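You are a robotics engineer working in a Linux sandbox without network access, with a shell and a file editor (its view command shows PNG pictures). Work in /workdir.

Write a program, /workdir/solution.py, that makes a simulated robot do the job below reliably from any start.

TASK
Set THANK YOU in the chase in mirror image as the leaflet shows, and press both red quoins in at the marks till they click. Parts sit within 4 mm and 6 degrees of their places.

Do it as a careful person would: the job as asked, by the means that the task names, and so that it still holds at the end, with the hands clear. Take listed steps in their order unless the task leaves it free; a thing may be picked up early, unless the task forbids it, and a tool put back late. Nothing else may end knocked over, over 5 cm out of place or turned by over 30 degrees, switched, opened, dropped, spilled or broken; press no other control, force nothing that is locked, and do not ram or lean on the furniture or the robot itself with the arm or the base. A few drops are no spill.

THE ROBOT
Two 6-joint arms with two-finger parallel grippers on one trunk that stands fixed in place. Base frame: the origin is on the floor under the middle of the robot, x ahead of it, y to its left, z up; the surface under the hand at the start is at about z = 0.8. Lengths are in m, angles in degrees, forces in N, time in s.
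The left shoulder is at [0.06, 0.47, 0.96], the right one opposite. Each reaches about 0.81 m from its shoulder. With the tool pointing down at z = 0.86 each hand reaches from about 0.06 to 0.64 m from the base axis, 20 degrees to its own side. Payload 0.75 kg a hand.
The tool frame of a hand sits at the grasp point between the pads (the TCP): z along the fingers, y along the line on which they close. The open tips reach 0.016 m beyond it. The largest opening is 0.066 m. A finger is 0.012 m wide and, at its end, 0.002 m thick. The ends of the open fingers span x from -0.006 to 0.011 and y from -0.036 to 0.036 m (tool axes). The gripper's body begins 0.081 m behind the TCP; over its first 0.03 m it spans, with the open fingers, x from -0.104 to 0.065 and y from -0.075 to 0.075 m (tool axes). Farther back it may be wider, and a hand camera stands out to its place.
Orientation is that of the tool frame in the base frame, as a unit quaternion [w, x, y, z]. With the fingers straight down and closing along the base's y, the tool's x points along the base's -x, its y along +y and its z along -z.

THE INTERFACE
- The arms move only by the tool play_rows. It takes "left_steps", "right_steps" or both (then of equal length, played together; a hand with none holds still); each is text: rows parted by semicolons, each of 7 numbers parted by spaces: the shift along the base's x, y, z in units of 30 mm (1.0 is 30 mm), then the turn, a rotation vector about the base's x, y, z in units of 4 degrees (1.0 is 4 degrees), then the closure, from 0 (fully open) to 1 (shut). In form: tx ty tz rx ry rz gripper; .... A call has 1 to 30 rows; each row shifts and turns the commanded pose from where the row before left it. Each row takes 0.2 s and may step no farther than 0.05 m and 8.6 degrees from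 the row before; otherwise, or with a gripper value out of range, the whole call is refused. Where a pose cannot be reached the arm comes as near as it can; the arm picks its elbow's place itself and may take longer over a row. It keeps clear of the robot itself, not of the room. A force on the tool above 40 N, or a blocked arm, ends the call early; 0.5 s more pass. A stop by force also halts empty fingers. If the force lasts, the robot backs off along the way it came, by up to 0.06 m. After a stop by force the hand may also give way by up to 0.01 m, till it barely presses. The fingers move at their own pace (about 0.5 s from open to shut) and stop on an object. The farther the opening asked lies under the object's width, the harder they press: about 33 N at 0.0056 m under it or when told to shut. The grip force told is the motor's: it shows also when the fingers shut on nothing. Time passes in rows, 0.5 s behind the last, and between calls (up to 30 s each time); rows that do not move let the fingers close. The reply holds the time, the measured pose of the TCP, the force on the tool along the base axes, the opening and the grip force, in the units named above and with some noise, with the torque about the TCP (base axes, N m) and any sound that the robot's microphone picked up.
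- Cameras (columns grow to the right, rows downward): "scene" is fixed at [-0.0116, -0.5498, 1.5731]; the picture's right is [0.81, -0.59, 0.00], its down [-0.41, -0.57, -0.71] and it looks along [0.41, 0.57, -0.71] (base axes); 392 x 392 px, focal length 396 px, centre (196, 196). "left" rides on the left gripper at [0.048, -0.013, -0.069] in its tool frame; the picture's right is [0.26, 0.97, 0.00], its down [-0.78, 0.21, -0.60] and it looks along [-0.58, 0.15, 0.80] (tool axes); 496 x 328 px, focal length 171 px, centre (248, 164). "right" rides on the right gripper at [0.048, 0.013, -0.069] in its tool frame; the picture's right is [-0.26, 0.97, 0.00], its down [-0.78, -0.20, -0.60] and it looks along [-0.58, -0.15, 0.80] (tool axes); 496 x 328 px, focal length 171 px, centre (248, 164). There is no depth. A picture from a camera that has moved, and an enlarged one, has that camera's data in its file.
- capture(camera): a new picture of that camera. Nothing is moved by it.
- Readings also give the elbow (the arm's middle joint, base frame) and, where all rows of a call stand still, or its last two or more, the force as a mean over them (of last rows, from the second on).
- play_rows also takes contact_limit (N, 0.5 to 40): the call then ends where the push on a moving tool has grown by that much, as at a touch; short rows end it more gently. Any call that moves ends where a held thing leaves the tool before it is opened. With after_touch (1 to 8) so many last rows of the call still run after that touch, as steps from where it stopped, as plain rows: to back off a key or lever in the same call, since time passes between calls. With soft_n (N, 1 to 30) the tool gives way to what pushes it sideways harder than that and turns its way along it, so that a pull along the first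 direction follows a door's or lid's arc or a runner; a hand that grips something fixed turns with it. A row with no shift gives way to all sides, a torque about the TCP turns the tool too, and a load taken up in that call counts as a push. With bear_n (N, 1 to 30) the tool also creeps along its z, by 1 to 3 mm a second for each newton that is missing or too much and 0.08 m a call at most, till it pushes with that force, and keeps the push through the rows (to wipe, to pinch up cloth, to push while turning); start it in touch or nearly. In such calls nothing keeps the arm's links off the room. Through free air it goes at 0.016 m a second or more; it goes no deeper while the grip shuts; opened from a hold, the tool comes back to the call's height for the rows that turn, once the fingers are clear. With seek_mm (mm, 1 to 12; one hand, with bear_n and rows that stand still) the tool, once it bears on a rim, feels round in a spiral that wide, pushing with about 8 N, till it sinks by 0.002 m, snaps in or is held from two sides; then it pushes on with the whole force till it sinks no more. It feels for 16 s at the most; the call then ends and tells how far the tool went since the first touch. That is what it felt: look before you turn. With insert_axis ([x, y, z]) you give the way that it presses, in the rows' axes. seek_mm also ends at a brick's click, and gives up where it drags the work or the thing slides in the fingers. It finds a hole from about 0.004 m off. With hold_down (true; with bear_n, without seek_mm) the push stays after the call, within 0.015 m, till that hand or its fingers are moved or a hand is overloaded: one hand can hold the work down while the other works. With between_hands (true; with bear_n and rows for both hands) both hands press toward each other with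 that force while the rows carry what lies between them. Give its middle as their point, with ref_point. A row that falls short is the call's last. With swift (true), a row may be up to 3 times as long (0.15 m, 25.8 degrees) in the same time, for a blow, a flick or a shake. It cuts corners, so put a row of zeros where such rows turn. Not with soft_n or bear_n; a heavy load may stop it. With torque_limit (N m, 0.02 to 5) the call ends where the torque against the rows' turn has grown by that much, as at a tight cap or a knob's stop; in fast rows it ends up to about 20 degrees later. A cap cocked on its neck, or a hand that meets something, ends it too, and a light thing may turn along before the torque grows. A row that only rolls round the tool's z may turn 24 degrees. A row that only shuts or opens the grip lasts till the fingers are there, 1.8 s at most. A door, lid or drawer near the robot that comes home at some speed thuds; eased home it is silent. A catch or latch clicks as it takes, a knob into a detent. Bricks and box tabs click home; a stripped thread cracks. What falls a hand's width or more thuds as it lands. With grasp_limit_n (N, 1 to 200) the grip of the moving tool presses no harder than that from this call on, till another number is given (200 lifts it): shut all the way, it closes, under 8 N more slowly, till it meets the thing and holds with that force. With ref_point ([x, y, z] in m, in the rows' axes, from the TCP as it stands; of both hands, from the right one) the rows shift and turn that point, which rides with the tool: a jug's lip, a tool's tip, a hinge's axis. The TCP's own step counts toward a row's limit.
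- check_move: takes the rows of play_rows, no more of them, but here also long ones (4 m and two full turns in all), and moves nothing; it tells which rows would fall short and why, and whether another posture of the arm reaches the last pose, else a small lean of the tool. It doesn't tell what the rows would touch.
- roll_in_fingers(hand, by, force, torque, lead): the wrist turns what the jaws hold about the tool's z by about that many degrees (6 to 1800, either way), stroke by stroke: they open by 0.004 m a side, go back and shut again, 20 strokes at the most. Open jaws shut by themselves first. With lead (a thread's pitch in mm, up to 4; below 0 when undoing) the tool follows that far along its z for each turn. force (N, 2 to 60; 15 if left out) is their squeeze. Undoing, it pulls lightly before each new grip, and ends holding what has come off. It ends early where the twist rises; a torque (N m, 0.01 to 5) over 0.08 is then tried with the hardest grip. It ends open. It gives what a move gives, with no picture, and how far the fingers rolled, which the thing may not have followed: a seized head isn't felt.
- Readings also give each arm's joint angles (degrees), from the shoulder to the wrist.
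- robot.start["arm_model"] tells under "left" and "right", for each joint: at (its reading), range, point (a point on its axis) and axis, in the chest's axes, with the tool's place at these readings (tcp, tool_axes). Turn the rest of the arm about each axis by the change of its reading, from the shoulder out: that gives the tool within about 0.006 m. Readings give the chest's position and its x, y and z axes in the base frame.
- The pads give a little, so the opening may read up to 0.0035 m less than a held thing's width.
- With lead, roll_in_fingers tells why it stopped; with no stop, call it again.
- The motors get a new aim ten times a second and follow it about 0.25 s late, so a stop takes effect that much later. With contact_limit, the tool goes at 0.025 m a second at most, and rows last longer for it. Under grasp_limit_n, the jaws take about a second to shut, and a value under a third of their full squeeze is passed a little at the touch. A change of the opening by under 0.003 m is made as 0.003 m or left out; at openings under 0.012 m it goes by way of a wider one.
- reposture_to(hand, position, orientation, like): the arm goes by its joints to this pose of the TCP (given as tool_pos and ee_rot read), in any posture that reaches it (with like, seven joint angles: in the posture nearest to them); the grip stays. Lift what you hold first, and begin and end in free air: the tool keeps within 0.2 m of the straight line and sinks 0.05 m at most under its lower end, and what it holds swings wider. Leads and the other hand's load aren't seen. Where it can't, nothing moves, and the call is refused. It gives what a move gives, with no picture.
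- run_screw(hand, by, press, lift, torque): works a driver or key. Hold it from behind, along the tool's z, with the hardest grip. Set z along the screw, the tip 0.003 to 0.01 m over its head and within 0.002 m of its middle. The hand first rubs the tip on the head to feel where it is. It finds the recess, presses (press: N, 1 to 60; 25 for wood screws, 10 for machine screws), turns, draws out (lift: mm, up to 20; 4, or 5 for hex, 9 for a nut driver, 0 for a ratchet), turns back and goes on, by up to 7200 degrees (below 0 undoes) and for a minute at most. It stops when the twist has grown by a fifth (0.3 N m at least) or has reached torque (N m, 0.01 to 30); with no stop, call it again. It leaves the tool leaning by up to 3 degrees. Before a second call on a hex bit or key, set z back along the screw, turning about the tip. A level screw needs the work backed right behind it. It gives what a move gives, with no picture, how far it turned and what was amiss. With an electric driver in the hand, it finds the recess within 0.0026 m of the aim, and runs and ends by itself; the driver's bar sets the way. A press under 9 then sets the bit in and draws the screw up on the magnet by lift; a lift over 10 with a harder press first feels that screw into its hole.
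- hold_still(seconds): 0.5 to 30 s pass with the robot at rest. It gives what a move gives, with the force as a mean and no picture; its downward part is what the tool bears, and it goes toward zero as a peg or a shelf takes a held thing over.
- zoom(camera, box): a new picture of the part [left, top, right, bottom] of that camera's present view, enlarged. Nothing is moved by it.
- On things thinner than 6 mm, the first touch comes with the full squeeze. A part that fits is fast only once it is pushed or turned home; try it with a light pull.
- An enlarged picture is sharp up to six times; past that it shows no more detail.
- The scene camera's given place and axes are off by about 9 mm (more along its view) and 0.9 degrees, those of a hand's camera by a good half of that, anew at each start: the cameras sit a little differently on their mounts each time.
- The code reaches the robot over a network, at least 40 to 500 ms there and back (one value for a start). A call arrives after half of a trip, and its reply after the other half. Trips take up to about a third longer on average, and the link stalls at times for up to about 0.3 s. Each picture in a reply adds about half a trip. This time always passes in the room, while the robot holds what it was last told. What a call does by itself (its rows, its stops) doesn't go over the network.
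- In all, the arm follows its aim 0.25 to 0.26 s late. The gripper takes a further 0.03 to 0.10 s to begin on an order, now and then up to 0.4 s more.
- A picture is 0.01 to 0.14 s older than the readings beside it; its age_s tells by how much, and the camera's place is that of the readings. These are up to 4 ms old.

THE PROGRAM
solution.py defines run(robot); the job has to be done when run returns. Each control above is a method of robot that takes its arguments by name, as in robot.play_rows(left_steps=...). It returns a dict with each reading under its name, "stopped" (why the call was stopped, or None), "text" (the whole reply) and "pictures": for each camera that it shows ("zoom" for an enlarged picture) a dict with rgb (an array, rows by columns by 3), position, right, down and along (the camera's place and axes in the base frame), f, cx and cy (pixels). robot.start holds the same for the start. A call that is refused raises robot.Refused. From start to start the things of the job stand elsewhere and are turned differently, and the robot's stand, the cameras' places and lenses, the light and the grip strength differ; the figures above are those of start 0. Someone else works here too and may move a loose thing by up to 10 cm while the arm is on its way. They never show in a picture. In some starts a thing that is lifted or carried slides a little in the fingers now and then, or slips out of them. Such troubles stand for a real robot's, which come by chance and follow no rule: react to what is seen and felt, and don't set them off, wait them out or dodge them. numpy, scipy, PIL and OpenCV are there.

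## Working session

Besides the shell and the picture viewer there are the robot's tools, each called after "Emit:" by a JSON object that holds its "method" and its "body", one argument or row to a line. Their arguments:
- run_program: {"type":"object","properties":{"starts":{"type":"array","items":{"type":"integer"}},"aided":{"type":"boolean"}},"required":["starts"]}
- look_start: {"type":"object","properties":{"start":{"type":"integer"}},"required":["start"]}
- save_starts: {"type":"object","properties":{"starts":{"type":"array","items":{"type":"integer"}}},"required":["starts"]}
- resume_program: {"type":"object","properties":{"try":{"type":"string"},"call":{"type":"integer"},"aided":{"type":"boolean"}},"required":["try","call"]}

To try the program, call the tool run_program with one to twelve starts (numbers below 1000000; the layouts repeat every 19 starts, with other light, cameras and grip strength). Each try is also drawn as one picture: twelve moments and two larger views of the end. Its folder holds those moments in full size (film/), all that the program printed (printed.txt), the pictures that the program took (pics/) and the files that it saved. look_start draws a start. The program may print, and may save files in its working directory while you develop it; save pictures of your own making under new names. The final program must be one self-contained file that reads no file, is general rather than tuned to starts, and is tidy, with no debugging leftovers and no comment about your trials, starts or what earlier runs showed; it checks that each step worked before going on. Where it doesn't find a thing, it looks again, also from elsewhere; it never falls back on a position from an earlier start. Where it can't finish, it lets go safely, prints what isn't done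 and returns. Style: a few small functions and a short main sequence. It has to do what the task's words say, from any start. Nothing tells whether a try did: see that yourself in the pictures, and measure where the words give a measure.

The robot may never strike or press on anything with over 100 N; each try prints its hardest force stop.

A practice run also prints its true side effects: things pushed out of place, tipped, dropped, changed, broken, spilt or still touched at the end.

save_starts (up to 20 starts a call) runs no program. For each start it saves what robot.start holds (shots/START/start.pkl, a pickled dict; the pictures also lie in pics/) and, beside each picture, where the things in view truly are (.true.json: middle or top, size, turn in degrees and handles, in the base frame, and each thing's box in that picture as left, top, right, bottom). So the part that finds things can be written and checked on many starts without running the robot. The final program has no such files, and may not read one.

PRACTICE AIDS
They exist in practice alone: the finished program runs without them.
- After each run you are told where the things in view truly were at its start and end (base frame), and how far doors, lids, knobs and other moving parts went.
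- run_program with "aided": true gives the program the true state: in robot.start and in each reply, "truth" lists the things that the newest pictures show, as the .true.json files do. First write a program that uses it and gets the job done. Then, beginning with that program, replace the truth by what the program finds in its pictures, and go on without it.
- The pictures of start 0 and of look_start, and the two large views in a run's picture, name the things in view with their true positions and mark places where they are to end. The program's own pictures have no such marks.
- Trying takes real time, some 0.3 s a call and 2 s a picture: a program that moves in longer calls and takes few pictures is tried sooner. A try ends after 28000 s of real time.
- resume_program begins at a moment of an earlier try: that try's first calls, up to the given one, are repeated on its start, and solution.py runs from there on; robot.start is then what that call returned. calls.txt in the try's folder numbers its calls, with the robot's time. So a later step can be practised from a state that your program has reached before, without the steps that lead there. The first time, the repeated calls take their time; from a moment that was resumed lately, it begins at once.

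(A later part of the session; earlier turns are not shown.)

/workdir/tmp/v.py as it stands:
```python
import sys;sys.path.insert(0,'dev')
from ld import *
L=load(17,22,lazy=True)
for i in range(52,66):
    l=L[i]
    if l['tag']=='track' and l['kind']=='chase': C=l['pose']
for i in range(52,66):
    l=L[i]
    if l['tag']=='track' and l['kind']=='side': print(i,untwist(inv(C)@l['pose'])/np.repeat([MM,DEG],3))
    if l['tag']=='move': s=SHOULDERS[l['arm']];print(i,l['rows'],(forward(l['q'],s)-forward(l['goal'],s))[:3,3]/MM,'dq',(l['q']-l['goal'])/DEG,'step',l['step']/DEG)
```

```bash
cd /workdir && cat src/form.py dev/m4.py dev/devlog.py nt.sh
```

```text
from grasp import *  #DEVIMPORT


# ---------------------------------------------------------------- the form

LINES = [["border"], ["spacer"], [*"KNAHT"], ["spacer"], ["heart", *"UOY", "heart"], ["spacer"], ["border"], ["blue"]]
PARTS = 2 + sum(map(len, LINES)) + 2  # the side sticks, the lines from the far wall on, the quoins
INNER = np.array([80, 77.5]) * MM  # half the chase's inside
RELEASES = {"side": (0, -1), "spacer": (5, 8), "border": (8, 5), "blue": (15, 1.5)}  # lean and gap (mm) of a stick that is let go
# A part goes in short of its slot by one of the gaps (along the slot's y), leaning back by one of the rolls. The end toward
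# one of the ways (angles from x) comes down first, by tilt, to the entry height. It is pressed on by play till it touches,
# and the part is levelled. With slide (the roll that suits it best), the part then pushes all before it home.
Slot = collections.namedtuple("Slot", "kind pose ways tilt entry play gaps rolls slide", defaults=([0, 10, -10, 20, -20], None))


def flips(kind):
    """The turns that leave a part looking the same."""
    turns = [np.eye(4)] + [turn("z", np.pi)] * (kind not in GLYPHS or kind in "HNO")
    turns += [turn("x", np.pi) @ flip for flip in turns] * (kind in ("side", "spacer", "blue"))
    return shift(*SHAPES[kind].middle) @ np.array(turns) @ shift(*-SHAPES[kind].middle)


def staging(room, v, depth, before, behind):
    """How far short of v a line may be set down, so as to leave that much room before it and behind it."""
    rear = min([(inv(room.chase.pose) @ part.pose)[1, 3] - part.shape.size[1] / 2 for part in room.placed[2:]] + [INNER[1]])
    least, most = v + depth / 2 - rear + before * MM, v - depth / 2 + INNER[1] - behind * MM
    return np.arange(least, min(most, least + 0.04), 4 * MM) if least < most else [(least + most) / 2]


def block_slot(room, kinds, v, done):
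    """The next slot in a row of blocks, which is filled from the end that is farthest from the left shoulder."""
    first = room.placed[-done] if done else None
    way = np.sign(first.home[0, 3] if first else room.chase.pose[:3, 0] @ (room.chase.pose[:3, 3] - room.arms[0].shoulder))
    widths = np.array([SHAPES[kind].size[0] for kind in kinds])
    places = np.cumsum(widths) - widths / 2 - widths.sum() / 2 + way * MM
    slots = [Slot(kind, shift(u, v, FLOOR * MM), [(1 - way) * np.pi / 2], 0, 10 * MM, 0, []) for kind, u in zip(kinds, places)][::-int(way)]
    slots[-1] = slots[-1]._replace(tilt=15 * DEG, entry=16 * MM)
    if first:
        return slots[done]._replace(gaps=[first.gap])
    rows = [[slot._replace(gaps=[gap]) for slot in slots] for gap in staging(room, v, 34 * MM, 13, 24)]
    return min(rows, key=lambda row: sum(min(set_prices(room, room.arms[0], slot, all_grips(slot.kind))[0].min(), LIMIT) + 20 * slot.gaps[0] for slot in row))[0]


def loose_sides(room):
    """The ways in which a stick's first end may point: toward a side stick that isn't yet against its wall, else either."""
    plays = [(inv(part.pose) @ room.chase.pose @ part.home)[1, 3] for part in room.placed[:2]]
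    return (0, np.pi) if max(plays) < MM else [np.pi * (1 - np.argmax(plays))]


def next_slot(room):
    """The slot that is to be filled next, in the leaflet's order."""
    done, v = len(room.placed) - 2, INNER[1]
    if done < 0:
        side = 2 * done + 3
        return Slot("side", shift(side * 73.5 * MM, 0, FLOOR * MM) @ turn("z", -side * np.pi / 2), (0, np.pi), 6 * DEG, 3 * MM, MM / 2, [7 * MM], [0, 10, 18], 0)
    for line, kinds in enumerate(LINES):
        depth = SHAPES[kinds[0]].size[1]
        if done < len(kinds):
            v -= depth / 2
            if len(kinds) > 1:
                return block_slot(room, kinds, v, done)
            stick = Slot(kinds[0], shift(0, v, FLOOR * MM), loose_sides(room), 6 * DEG, 11 * MM, MM, [])
            if line < 2:
                return stick._replace(gaps=staging(room, v, depth, *[(6, 94), (11, 72)][line]))
            return stick._replace(gaps=staging(room, v, depth, 5, 8)[:2], rolls=[15], slide=15)
        done, v = done - len(kinds), v - depth
    return Slot("quoin", shift((2 * done - 1) * 34 * MM, -69 * MM, FLOOR * MM), [np.pi / 2], 0, 12 * MM, 2.25 * MM, [0], [0])


def tuck(slot, way, gap, roll, flip):
    """The part's poses in the chase's axes: five on its way in; with a slide, two for that and two to let it go."""
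    shape, facing = SHAPES[slot.kind], turn("z", way)
    half, entry, middle = abs(facing[:3, 0]) @ shape.size / 2, slot.entry / MM, -slot.play / MM
    start, last = (-7, middle) if slot.kind == "quoin" else (-3.5, middle / 2)
    steps = [(start, gap, entry + 24, 1, roll), (start, gap, entry, 1, roll), (2.5, gap, entry, 1, roll), (2.5, gap, entry / 2, 0.2, roll), (last, gap, -3, 0, roll)]
    if slot.slide is not None:
        lean, spare = RELEASES[slot.kind] if slot.slide or not roll else (roll, 1.5)
        steps += [(middle, gap, 1.5, 0, roll), (middle, 0, 1.5, 0, roll), (middle, spare * MM, 1, 0, lean), (middle, spare * MM, -2, 0, lean)]
    return np.array([slot.pose @ shift(y=-short) @ facing @ shift(half + slot.play + x * MM, 0, z * MM) @ turn("y", share * slot.tilt)
                     @ shift(-half) @ inv(facing) @ seated(shape, turn("x", lean * DEG) @ flip, 0) for x, short, z, share, lean in steps])


# ---------------------------------------------------------------- choosing a way to the slot

def set_prices(room, arm, slot, grips, slack=0):
    """The price of each grip with each way of setting the part, and these ways."""
    options = list(itertools.product(slot.ways, slot.gaps, slot.rolls, flips(slot.kind)))
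    paths = room.chase.pose @ np.array([tuck(slot, *option) for option in options])
    above, entered, down, end = (lifted(paths[:, i], rise * MM) @ grips.poses[:, None] for i, rise in [(0, 0), (2, 0), (4, 3), (-1, 3)])
    stages = [end, down, entered, above] + ([] if slot.slide is None else [paths[:, 6] @ grips.poses[:, None]])
    extras = [0.08 * abs(roll - (slot.slide or 0)) + 20 * (gap - min(slot.gaps)) for _, gap, roll, _ in options]
    prices = grips.prices[:, None] + effort(arm, *stages) + extras + 6 * (slot.kind == "quoin") * (1 + end[..., 2, 2])
    things = [thing for thing in room.things() if thing not in room.loose or thing.kind != slot.kind]
    fixed = [thing for thing in things if thing not in room.placed[2:]]
    return vetted(prices, lambda g, o: 0.5 * risk(entered[g, o], hand_points(grips.widths[g]), things)
                  + risk(end[g, o], hand_points(grips.widths[g] + PLAY), things if slot.slide is None else fixed), slack), options


def direct_plan(room, arm, slot, grips):
    if not len(grips.poses):
        return Plan()
    prices, options = set_prices(room, arm, slot, grips)
    g, o = least(prices)
    return Plan(prices[g, o], g, functools.partial(insert, room, arm, slot, options[o]))


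def resting_plan(room, arm, part, slot, grips):
    best = Plan()
    for plan, place in itertools.islice(rest_plans(room, arm, part, grips, np.eye(4)), 6):
        if plan.price + 2 < best.price - 1.5:
            pose, part.pose = part.pose, place
            onward = min(direct_plan(room, hand, slot, picks(room, hand, part, slack=1)[0]).price for hand in room.arms)
            best, part.pose = min(best, plan._replace(price=plan.price + min(onward, 8) + 2), key=lambda plan: plan.price), pose
    return best


def turning_plan(room, arm, part, slot, grips):
    """A way to lay the part on its side, from where it can be stood up."""
    sides = [turn("y", np.pi / 2) @ turn("z", angle * DEG) for angle in ((0, 90, 180, 270) if part.kind in GLYPHS else (90, 270))]
    plans = [plan for side in sides for plan, _ in itertools.islice(rest_plans(room, arm, part, grips, side), 1)]
    plan = min(plans + [Plan()], key=lambda plan: plan.price)
    return plan._replace(price=plan.price + 8)


def passing_plan(room, arm, part, slot, grips):
    takes = all_grips(part.kind)
    takes = affordable(takes._replace(prices=set_prices(room, room.other(arm), slot, takes, 2)[0].min(1)))
    plan = pass_plan(room, arm, part, grips, takes) if len(takes.poses) else Plan()
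    return plan._replace(price=plan.price + 2.5)


def best_plan(room, slot, choices):
    """Of (arm, part, grips) choices the one that leads best to the slot, with its plan."""
    plans = [direct_plan(room, arm, slot, grips) for arm, _, grips in choices]
    for i in np.argsort([grips.prices.min() for *_, grips in choices])[:3]:
        arm, part, grips = choices[i]
        for planner, extra in [(resting_plan, 4), (passing_plan, 4 if part.shape.stick else np.inf), (turning_plan, 9)]:
            if min(plan.price for plan in plans) > grips.prices.min() + extra:
                plans[i] = min(plans[i], planner(room, arm, part, slot, grips), key=lambda plan: plan.price)
    i = np.argmin([plan.price for plan in plans] + [2 * LIMIT])
    if i == len(plans):
        raise Failure(f"there is no way to bring a {slot.kind} part to its place")
    note("plan", slot.kind, choices[i][0].name, plans[i].step.func.__name__, [plan.price for plan in plans])  #DEV
    return i, plans[i]


# ---------------------------------------------------------------- setting a part

def track_chase(room, view, others):
    return track([view], Thing("chase", flat(room.chase.pose)), others, np.r_[3 * MM, 3 * MM, 2 * MM, 0.6 * DEG, 0.6 * DEG, 1.2 * DEG])


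def side_view(room, arm, others):
    """The other hand's view of what this one holds, lined up with this one's by the chase."""
    view = room.other(arm).look()
    for box in SHAPES["hand"].boxes:
        view.mask(apply(inv(view.camera) @ arm.pose, corners(*box)))
    pose, seen, jumped = track_chase(room, view, others)
    if seen > 0.33 and not jumped:
        view.camera = room.chase.pose @ inv(pose) @ view.camera
    return view


def watch_chase(room, arm):
    """Takes a look that fixes the chase, and what the hand holds, as seen from here."""
    view, others = arm.look(WIDE), room.things(room.chase, room.clutter)
    held = [Thing(arm.held.part.kind, arm.pose @ inv(arm.held.grip))] if arm.held else []
    pose, seen, jumped = track_chase(room, view, others + held)
    if seen < 0.33 or jumped:
        room.astray = True
        raise Trouble("the chase is not where it was")
    room.move_chase(pose)
    if held:
        feel(arm, [view, side_view(room, arm, others + held)] if room.other(arm) in room.busy else [view], others + [room.chase])
    return view


def misfit(room, part, goal):
    """How far each corner of the part is from where it would be at the goal, in the chase's axes."""
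    return apply(inv(room.chase.pose) @ part.pose, part.shape.hull) - apply(goal, part.shape.hull)


def carry(room, arm, *poses):
    """Takes the held part slowly through poses in the chase's axes; it may touch on the way."""
    go(arm, *room.chase.pose @ np.array(poses) @ arm.held.grip, pace=0.007, touch=True)


def slide(room, arm, slot, path):
    """Pushes the held stick home with all that lies before it, and sets it down with room for the fingers."""
    ahead, part = slot.pose[:3, 1], arm.held.part
    for overshoot in (4, 8, 12):
        carry(room, arm, *path[5:6][:overshoot < 5], frame(p=overshoot * MM * ahead) @ path[6])
        watch_chase(room, arm)
        shorts = -misfit(room, part, path[6]) @ ahead
        note("slid", shorts.min() / MM, shorts.max() / MM)  #DEV
        if shorts.mean() < 4.5 * MM:
            break
    else:
        carry(room, arm, path[5], path[2], path[0])
        raise Trouble(f"the {part.kind} part can't be pushed home")
    carry(room, arm, *path[7:])
    for other in room.placed[2:]:
        other.pose = room.chase.pose @ other.home


def lock(room, arm, seat):
    """Presses the held quoin till it snaps; where it doesn't, sets it anew, in and round its seat."""
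    part = arm.held.part
    for attempt, (u, v) in enumerate([(0, 0), (0, 0), (0, -1), (1, 0), (-1, 0), (0, 0), (2, -1), (-2, -1)]):
        note("lock", misfit(room, part, seat).mean(0) / MM, np.ptp(misfit(room, part, seat), axis=0) / MM)  #DEV
        arm.bear(part.middle, (12, 22, 29, 35, 45)[:4 + (attempt > 1)])
        if arm.snapped:
            return
        watch_chase(room, arm)
        note("unsnapped", misfit(room, part, seat).mean(0) / MM, np.ptp(misfit(room, part, seat), axis=0) / MM)  #DEV
        carry(room, arm, shift(u * MM, v * MM, 6 * MM) @ seat, shift(u * MM, v * MM, -MM) @ seat)
        watch_chase(room, arm)
    raise Trouble("the quoin does not snap")


def insert(room, arm, slot, option):
    part, planned, path = arm.held.part, arm.held.grip, tuck(slot, *option)
    room.travel(arm, room.chase.pose @ path[0] @ planned)
    if part.shape.stick:
        room.face(room.other(arm), apply(room.chase.pose @ path[1], part.shape.hull * 1.3), distance=0.26, beside=arm.pose)
    watch_chase(room, arm)
    if (abs(untwist(inv(planned @ PAD) @ arm.held.grip @ PAD)) > np.repeat([6 * MM, 7 * DEG], 3)).any():
        return  # the part sits otherwise in the fingers than the plan assumed
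    arm.snapped = False
    carry(room, arm, path[0] @ frame(p=0.006 * arm.held.grip[:3, 2]), *path[1:5])
    watch_chase(room, arm)
    rises = misfit(room, part, path[4])[:, 2] - 3 * MM
    note("inserted", part.kind, option[:3], "rise", rises.min() / MM, rises.max() / MM, (untwist(inv(room.chase.pose @ path[4]) @ part.pose) / np.repeat([MM, DEG], 3)).round(1))  #DEV
    if rises.max() > (6.5 if slot.kind in ("side", "quoin") else 8) * MM:
        carry(room, arm, lifted(inv(room.chase.pose) @ part.pose, 0.02), path[0])
        raise Trouble(f"the {part.kind} part did not go in")
    if slot.slide is not None:
        slide(room, arm, slot, path)
    if slot.kind == "quoin":
        lock(room, arm, lifted(path[4], 3 * MM))
    let_go(arm, PLAY, np.array([0, 0, 0.04]))
    part.home, part.gap = slot.pose, option[1] if slot.slide is None else max(RELEASES[slot.kind][1], 0) * MM
    part.pose = room.chase.pose @ slot.pose @ shift(y=-part.gap)
    room.loose.remove(part)
    room.placed.append(part)
    room.unchecked = slot.kind != "quoin" and arm


def overview(room, arm, points, count, views=()):
    """Adds looks at points in the chase from new sides; their cameras are kept in the chase's axes."""
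    views = list(views)
    for _ in range(count):
        room.face(arm, points, in_room(room, views), 0.13)
        views.append(chase_view(room, arm))
    return views


def chase_view(room, arm):
    view = watch_chase(room, arm)
    view.camera = inv(room.chase.pose) @ view.camera
    return view


def in_room(room, views):
    """Copies of views that are kept in the chase's axes, with their cameras in the base frame."""
    views = [copy.copy(view) for view in views]
    for view in views:
        view.camera = room.chase.pose @ view.camera
    return views


def examine(room, views, part):
    """Where the views show a part in the chase, and whether that is not how it was set."""
    shape, half = part.shape, part.shape.size[0] / 2
    lifts = [shift(way * half) @ turn("y", way * np.arctan(rise * MM / half / 2)) @ shift(-way * half) for way in (-1, 1) for rise in (10, 18)]
    sigma = np.r_[1.5 * MM, 2 * MM, 0.5 * MM, 1.2 * DEG, 0.4 * MM * shape.lever[4], 1.2 * MM * shape.lever[5]]
    pose, seen, jumped = track(in_room(room, views), part, room.things(part, room.clutter), sigma, lifts + topplings(shape, (20, 45, 90)))
    errors = abs(apply(inv(part.pose) @ pose, shape.hull) - shape.hull).max(0)
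    note("placed", part.kind, (untwist(inv(part.pose) @ pose) / np.repeat([MM, DEG], 3)).round(1), seen, "JUMPED" * int(jumped))  #DEV
    return pose, seen, seen < 0.3 or (errors > np.array([8, 12, 4.5]) * MM).any()


def inspect(room, arm):
    """Checks that the part set last stands as it was meant to; else it counts as loose again."""
    part = room.placed[-1]
    views = [chase_view(room, arm)] if part.kind in GLYPHS else overview(room, arm, apply(part.pose, part.shape.hull), 2)
    pose, seen, amiss = examine(room, views, part)
    if amiss:
        pose, seen, amiss = examine(room, overview(room, arm, apply(part.pose, part.shape.hull), 2, views), part)
    part.pose, room.unchecked = pose, None
    if amiss:
        room.loose.append(room.placed.pop())
        if seen < 0.35:
            room.lose(part)
        raise Trouble(f"the {part.kind} part does not stand as it should")


def advance(room, slot):
    """Does the next step that brings a part to the slot."""
    for arm in room.arms:
        if arm.held:
            part, grip, width = arm.held[:3]
            return best_plan(room, slot, [(arm, part, Grips(grip[None], np.array([width]), np.zeros(1)))])[1].step()
    parts = [part for part in room.loose if part.kind == slot.kind]
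    parts = [part for part in parts if abs(apply(inv(room.chase.pose), part.middle[None])).max() < 0.095] or parts  # first what lies in the chase
    choices = [(arm, part, *picks(room, arm, part)) for part in parts for arm in room.arms]
    choices = [choice for choice in choices if choice[3]]
    i, plan = best_plan(room, slot, [choice[:3] for choice in choices])
    take(room, *choices[i][:2], *choices[i][3][plan.grip])


def recover(room):
    """Notes where the hands had trouble and what they have dropped, and lifts them out of the work."""
    for arm in room.busy:
        arm.setbacks.append(arm.pose)
        if arm.held:
            arm.grip(0)
        if arm.held and not holding(arm):
            arm.held.part.pose = arm.pose @ inv(arm.held.grip)
            room.lose(arm.held.part)
            arm.held, room.astray = None, True
            arm.grip(arm.width + 2 * PLAY)
        if arm.pose[2, 3] < 0.86:
            arm.move(lifted(arm.pose, 0.02), arm.raised(arm.pose, 0.89), pace=0.015, touch=True)


def set_next(room):
    """Brings the next part to its slot, by way of a mat or of the other hand where it has to be turned."""
    count, slot = len(room.placed), next_slot(room)
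    note("=====", slot.kind, count)  #DEV
    for arm in room.arms:
        arm.setbacks = []
    for _ in range(20):
        try:
            if room.astray:
                follow_chase(room, max(room.arms, key=lambda arm: (bool(arm.held), arm in room.busy)))
            while room.lost:
                search(room, room.lost[0])
            if len(room.placed) == count:
                advance(room, slot)
            if room.unchecked:
                inspect(room, room.unchecked)
            if len(room.placed) > count:
                return
        except Trouble as trouble:
            note("TROUBLE", trouble)  #DEV
            recover(room)
    raise Failure(f"no {slot.kind} part got to its place")
def run(robot):
    room=Room(Counted(robot))
    record('start',start={k:v for k,v in robot.start.items() if k!='pictures'},pics=[robot.start['pictures'][h] for h in SHOULDERS])
    try:
        calibrate(room)
        note('cal',room.chase.pose[:3,3],[a.errors for a in room.arms]);record('cal',chase=room.chase.pose)
        survey(room);snapshot(room)
        while len(room.placed)<PARTS: set_next(room);snapshot(room)
    except Exception as e: note(traceback.format_exc());print('error',e)
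    try:
        overview(room,room.arms[0],apply(room.chase.pose,room.chase.shape.hull),2)
        for a in room.arms: room.travel(a,room.rest_pose(a),alone=False)
    except Exception: pass
    print(len(room.placed),round(time.time()-_T0))
import pickle,time,traceback,base64,zlib
np.set_printoptions(precision=4,suppress=True,linewidth=200)
_T0=time.time();_LOG=None;_TXT=None;_N=[0];_CALLS=[0];_PART=[0]
def record(tag,**kw):
    global _LOG
    if _LOG is None or _LOG.tell()>3e7: _LOG=open('log%s.pkl'%(_PART[0] or ''),'wb');_PART[0]+=1
    def pack(v):
        if isinstance(v,dict) and 'rgb' in v and not isinstance(v['rgb'],bytes): return dict(v,rgb=cv2.imencode('.png',np.asarray(v['rgb'],'u1'))[1].tobytes())
        if isinstance(v,(list,tuple)): return [pack(a) for a in v]
        return v
    pickle.dump(dict(tag=tag,t=time.time()-_T0,call=_CALLS[0],**{k:pack(v) for k,v in kw.items()}),_LOG);_LOG.flush();_N[0]+=1
def note(*a):
    global _TXT
    if _TXT is None: _TXT=open('notes.txt','w')
    f=lambda v:'%.3f'%v if isinstance(v,(float,np.floating)) else '('+' '.join(f(x) for x in v)+')' if isinstance(v,(tuple,list)) else str(v)
    _TXT.write('%5.0f #%d '%(time.time()-_T0,_N[0])+' '.join(f(v) for v in a)+'\n');_TXT.flush()
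class Counted:
    def __init__(s,robot): s._r=robot
    def __getattr__(s,n):
        v=getattr(s._r,n)
        if n in('start','Refused'): return v
        def f(**k): _CALLS[0]+=1;return v(**k)
        return f
def snapshot(room):
    T=lambda t:t and {k:v for k,v in vars(t).items() if k!='readings'}
    S=dict(call=_CALLS[0],arms=[{k:v for k,v in vars(a).items() if k not in('robot','reply','held')} for a in room.arms],busy=[a.name for a in room.busy],
           room={k:[T(t) for t in v] if isinstance(v,list) else T(v) for k,v in vars(room).items() if k in 'chase leaflet clutter mats loose placed lost'.split()})
    record('state',S=pickle.dumps(S));note('state at call',_CALLS[0])
def restore(robot,text):
    S=pickle.loads(zlib.decompress(base64.b64decode(text)));room=Room.__new__(Room);room.arms=[];room.astray=False;room.unchecked=None;_CALLS[0]=S['call']
    def T(d):
        if d: t=Thing(d['kind'],d['pose']);vars(t).update(d);return t
    for d in S['arms']: a=Arm.__new__(Arm);vars(a).update(d,robot=robot,held=None);room.arms.append(a)
    vars(room).update({k:[T(t) for t in v] if isinstance(v,list) else T(v) for k,v in S['room'].items()},busy={a for a in room.arms if a.name in S['busy']})
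    return room
def heard(r):
    odd=[l for l in r['text'].split('\n') if l and (not l.startswith(('right','chest','left','time','stops so far')) or 'out of reach' in l) and 'picture' not in l and l!='taken' and 'of its own' not in l]
    if odd: note('HEARD',odd)
#!/bin/bash
# nt.sh run start from to [regex] : notes between two record numbers
awk -v a=$3 -v b=$4 '{n=substr($2,2)+0} n>=a&&n<=b' runs/$(printf %03d $1)_start$2/notes.txt | grep -E "${5:-.}" | grep -v travel | sed -E 's/^ *[0-9]+ //; s/ +/ /g; s/\[ /[/g' | cut -c1-${W:-120} | head -${N:-60}
```

```bash
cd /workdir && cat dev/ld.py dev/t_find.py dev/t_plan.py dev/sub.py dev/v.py
```

```text
import sys,os;os.environ['OMP_NUM_THREADS']='1';sys.path[:0]=['/workdir/dev','/workdir']
import subprocess,pickle,glob,time
from sh import sheet,label
_M="geo shapes vision find arm room calib survey grasp form".split()
_src=''.join(open(f'/workdir/src/{m}.py').read() for m in _M if os.path.exists(f'/workdir/src/{m}.py'))
_src='\n'.join(l for l in _src.split('\n') if '#DEVIMPORT' not in l)
VERB=[False]
def note(*a):
    if VERB[0]: print(*[('%.2f'%v if isinstance(v,(float,np.floating)) else np.array(v) if isinstance(v,tuple) else v) for v in a])
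def record(*a,**k): pass
def heard(r): pass
open('/workdir/tmp/_all%d.py'%os.getpid(),'w').write(_src)
exec(compile(_src,'/workdir/tmp/_all%d.py'%os.getpid(),'exec'))
import atexit;atexit.register(lambda:os.remove('/workdir/tmp/_all%d.py'%os.getpid()))
np.set_printoptions(precision=2,suppress=True,linewidth=200,sign=' ',floatmode='fixed')
def unpack(v):
    if isinstance(v,dict) and isinstance(v.get('rgb'),bytes): return dict(v,rgb=cv2.imdecode(np.frombuffer(v['rgb'],'u1'),1))
    if isinstance(v,list): return [unpack(a) for a in v]
    return v
def load(run,st=None,lazy=False):
    p=run if st is None else '/workdir/runs/%03d_start%d'%(run,st);L=[]
    for n in sorted(glob.glob(p+'/log*.pkl'),key=lambda n:(len(n),n)):
        f=open(n,'rb')
        while 1:
            try: l=pickle.load(f)
            except Exception: break
            L.append(l if lazy else {k:unpack(v) for k,v in l.items()})
    return L
def blank(L):
    """a room with the arms' mounts of a log"""
    room=Room(Fake(load(18,117,True)[0])) if L[0]['tag']!='start' else Room(Fake(L[0]))
    for l in L:
        if l['tag']=='look': [a for a in room.arms if a.name==l['arm']][0].given_mount=l['mount']
    return room
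class Fake:
    def __init__(s,l): s.start=dict(l['start'],pictures=dict(zip(SHOULDERS,unpack(l['pics']))))
def draw(v,items,k=2):
    im=cv2.resize(v.rgb,None,fx=k,fy=k,interpolation=cv2.INTER_CUBIC if k>=1 else cv2.INTER_AREA)
    for it in items:
        s,M=it[:2];col=it[2] if len(it)>2 else (0,255,255)
        P,D,A,B=s.edges.swapaxes(0,1);ok=np.maximum(v.facing(M[None],P,A),v.facing(M[None],P,B))[0]>0
        if s.boxes: ok&=~hidden((inv(M)@v.camera)[:3,3],P,s.boxes)
        if not ok.any(): continue
        u,w,_=v.project(M[None],P[ok])
        for p in np.c_[u[0],w[0]]:
            if abs(p).max()<1e4: cv2.circle(im,tuple(int(a) for a in ((p+.5)*k-.5)*16),12,col,-1,cv2.LINE_AA,4)
    return im
def kind_of(n):
    w=n.split()
    return {'letter':w[1].upper(),'heart':'heart','long':'side','diamond':'border','pale':'spacer','printing':'chase'}[w[0]]
def lookview(room,l):
    a=[a for a in room.arms if a.name==l['arm']][0];a.errors=l['errors'];a.width=l['width'];a.balance=l['balance']
    return a.view(unpack(l['picture']))
DS={l:((14,38+l) if l<12 else (15,38+l)) for l in range(19)};DS[10]=(15,67)
WANT={'left':list('THANKYOU')+['heart']*2+['quoin']*2,'right':['side']*2+['border']*2+['spacer']*3+['blue']}
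def dataset(lay,h):
    L=load(*DS[lay],lazy=True);room=Room(Fake(L[0]));set_chase(room,[l for l in L if l['tag']=='cal'][0]['chase'])
    vs=[lookview(room,l) for l in L if l['tag']=='look' and l['arm']==h];tr={}
    for T in [L[0]['start']['truth']]+[l['truth'] for l in L if l['tag']=='truth']:
        for t in T:
            n=t['name'];k='blue' if 'blue' in n else 'quoin' if 'quoin' in n else kind_of(n)
            tr[k,round(t['centre'][0],2),round(t['centre'][1],2)]=dict(t,kind=k)
    tr=list(tr.values());tr=[t for i,t in enumerate(tr) if not any(u['kind']==t['kind'] and norm(np.subtract(u['centre'],t['centre']))<.005 for u in tr[:i])]
    return room,[a for a in room.arms if a.name==h][0],vs,[t for t in tr if t['kind'] in WANT[h]]
def pmap(f,items):
    import multiprocessing as mp
    with mp.get_context('fork').Pool(2) as p: return p.map(f,items,1)
def state(L,i):
    """the room of the last snapshot at or before record i"""
    import base64,zlib
    while L[i]['tag']!='state': i-=1
    S=pickle.loads(L[i]['S']);room=blank(L)
    def T(d):
        if d: t=Thing(d['kind'],d['pose']);vars(t).update(d);return t
    for a,d in zip(room.arms,S['arms']): vars(a).update(d)
    vars(room).update({k:[T(t) for t in v] if isinstance(v,list) else T(v) for k,v in S['room'].items()})
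    return room
def chase_at(L,i):
    while not(L[i]['tag']=='track' and L[i]['kind']=='chase'): i-=1
    return L[i]['pose']
from ld import *
def one(a):
    lay,h=a;room,arm,vs,tr=dataset(lay,h);t0=time.time();cv2.setNumThreads(1)
    M=pickle.load(open(f'tmp/leaf{lay}.pkl','rb'));room.leaflet.pose=flat(M,M[2,3])@turn('x',62*DEG)
    TH=find_parts(vs,WANT[h],*zone(room,arm),room.things(),LOW);F=[(t.kind,t.pose,t.readings[t.kind][0]-max([m for k,(m,_) in t.readings.items() if k!=t.kind]+[0])) for t in TH];out=[];used=[];bad=0
    for k,M,m in F:
        e,c,n=support(vs,SHAPES[k],M);p=middles(SHAPES[k],M);tilt=np.degrees(np.arccos(M[2,2]))
        tt=[t for t in tr if t['kind']==k and norm(p[:2]-t['centre'][:2])<.014];used+=tt
        flag='' if tt else '?' if sum(t['kind']==k for t in tr)==WANT[h].count(k) else '~'
        if tt:
            dy=(np.degrees(np.arctan2(M[1,0],M[0,0]))-tt[0]['yaw'])
            per=180 if k in('H','N','O') or k not in GLYPHS else 360
            if abs(tilt-tt[0]['tilt'])>7: flag+='/t%d'%tt[0]['tilt']
            elif tilt<40 and abs((dy+per/2)%per-per/2)>6: flag+='/y%d'%((dy+180)%360-180)
        if flag.strip('~') or flag and (e<.55 and k!='quoin' or e<.42 or 4<tilt%90<86) or e<.38 or m<25 or len(sys.argv)>3: out.append(f"{k}{flag}:{tilt:.0f}({e*100:.0f},{c*100:.0f},{n:.0f},m{m:.0f})")
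    miss=[(t['kind'],t['tilt']) for t in tr if not any(t is u for u in used)]
    T=pickle.load(open(f'tmp/T{lay}{h[0]}.pkl','rb'));miss+=[(k,int(merit(vs,SHAPES[k],M[None],MM)[0])) for k,M,*_ in T if h=='right' and not any(k==k2 and norm(untwist(inv(M)@M2)[:3])<.004 or norm(middles(SHAPES[k],M)-middles(SHAPES[k2],M2))<.002 for k2,M2,_ in F)]
    print(lay,h[0],'%.0fs'%(time.time()-t0),*out,'' if len(F)==len(WANT[h]) else 'ONLY%d'%len(F),*(['MISS',miss] if miss else []),flush=True)
    pickle.dump(F,open(f'tmp/F{lay}{h[0]}.pkl','wb'))
pmap(one,[(l,h) for l in eval(sys.argv[1]) for h in SHOULDERS if h[0] in sys.argv[2]])
# offline dry run of the planner on the found parts
from ld import *
def setup(lay):
    room,arm,vs,tr=dataset(lay,'left');_,a2,vr,_=dataset(lay,'right');room.arms[1].errors=a2.errors
    f=f'tmp/mats{lay}.pkl'
    if not os.path.exists(f): pickle.dump([find_mat(v,room.chase.pose[:2,3]+(0.01,s*.3)).pose for v,s in((vr,-1),(vs,1))],open(f,'wb'))
    room.mats=[Thing('mat',M) for M in pickle.load(open(f,'rb'))]
    room.clutter=Thing("clutter", shift(*room.mats[-1].pose[:3, 3] + (0.248, -0.14, 0)))
    M=pickle.load(open(f'tmp/leaf{lay}.pkl','rb'));room.leaflet.pose=flat(M,M[2,3])@turn('x',62*DEG)
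    for h in 'lr': room.loose+=[Thing(k,M) for k,M,_ in pickle.load(open(f'tmp/F{lay}{h}.pkl','rb'))]
    for t in room.loose:
        z=lowest(t.shape,t.pose);t.pose=seated(t.shape,t.pose,np.clip(z,TABLE,MAT) if z<0.8055 else MAT)
    return room
def one(lay):
    room=setup(lay);out=[];t0=time.time();G=globals()
    for t in room.loose: bed(room,t)
    def take_(room,arm,part,grip,w,pose,op): arm.held=Hold(part,grip,w,grip,1);arm.width=w-GIVE;room.busy={arm}
    def set_down(room,arm,pose,rest): arm.held[0].pose=rest;arm.held=None;out[-1]+='S' if rest[2,2]>.5 else 'L'
    def hand_over(room,arm,pose,grip,w): o=room.other(arm);o.held=Hold(arm.held[0],grip,w,grip,1);o.width=w-GIVE;arm.held=None;out[-1]+='H';room.busy={o}
    def put(part,slot,gap):
        if slot.slide is not None:
            for o in room.placed[2:]: o.pose=room.chase.pose@o.home
        part.home,part.gap=slot.pose,gap if slot.slide is None else max(RELEASES[slot.kind][1],0)*MM
        part.pose=room.chase.pose@slot.pose@shift(y=-part.gap);room.placed.append(part)
    def insert(room,arm,slot,opt):
        part,g=arm.held[:2];room.loose.remove(part);put(part,slot,opt[1]);arm.held=None
        t=np.degrees(np.arcsin((opt[3]@g)[:3,2]@(1,0,0)));x=(g@PAD)[0,3]/MM
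        out[-1]+=arm.name[0]+('%d'%(opt[1]/MM) if slot.slide is None and opt[1] else '')+('t%d'%t if abs(t)>25 else '')+('x%d'%x if abs(x)>25 else '')+('r%d'%opt[2] if opt[2] and not slot.slide else '');return part
    def note(*a):
        if a[0]=='plan' and min(a[-1])>float(sys.argv[2]): out[-1]+='(%.0f)'%min(a[-1])
    G.update(take=take_,set_down=set_down,hand_over=hand_over,insert=insert,note=note);room.travel=lambda*a,**k:0
    import ld;vars(ld).update({k:G[k] for k in 'take set_down hand_over insert note'.split()})
    while len(room.placed)<PARTS:
        slot=next_slot(room)
        out.append(slot.kind[:2]+':')
        try: set_next(room)
        except Failure as e:
            out[-1]+='FAIL'
            pickle.dump(([(t.kind,t.pose) for t in room.loose],[(t.kind,t.pose) for t in room.placed],tuple(slot)),open(f'tmp/fail{lay}_{len(room.placed)}.pkl','wb'))
            for a in room.arms: a.held=None
            c=[t for t in room.loose if t.kind==slot.kind]
            if c: room.loose.remove(c[0])
            put(Thing(slot.kind,np.eye(4)),slot,slot.gaps[0])
    print(lay,*out,flush=True)
if __name__=='__main__': pmap(one,eval(sys.argv[1]))
def sub(f,*pairs):
    s=open(f).read()
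    for a,b in zip(pairs[::2],pairs[1::2]):
        assert s.count(a)==1,(f,a,s.count(a));s=s.replace(a,b)
    open(f,'w').write(s)
# v.py run start cols k idx... : the look at or before each record number, with the tracks that follow it (idx+'p': plain)
from ld import *
L=load(int(sys.argv[1]),int(sys.argv[2]),lazy=True);room=blank(L);ims=[];k=float(sys.argv[4])
for a in sys.argv[5:]:
    plain=a.endswith('p');i=min(int(a.rstrip('p')),len(L)-1)
    while L[i]['tag']!='look': i-=1
    v=lookview(room,L[i]);items=[];j=i+1;txt=f'#{i} {L[i]["arm"][0]}'
    v.rgb=np.uint8(255*(v.rgb/255)**.75)
    while j<len(L) and L[j]['tag']=='track':
        t=L[j];th=Thing(t['kind'],t['pose']);sh=copy.copy(th.shape);sh.edges=sh.edges[unhidden(v,th,[Thing(*o) for o in t['others']]).edges]
        items.append((sh,t['pose'],(0,255,255) if t['kind']!='chase' else (0,255,0)));txt+=' %s %.2f'%(t['kind'],t['support'][0]);j+=1
    if not plain: v.rgb[v.free==0]//=np.uint8((1,1,2))
    ims.append(label(draw(v,[] if plain else items,k),txt))
sheet(ims,int(sys.argv[3]))
```

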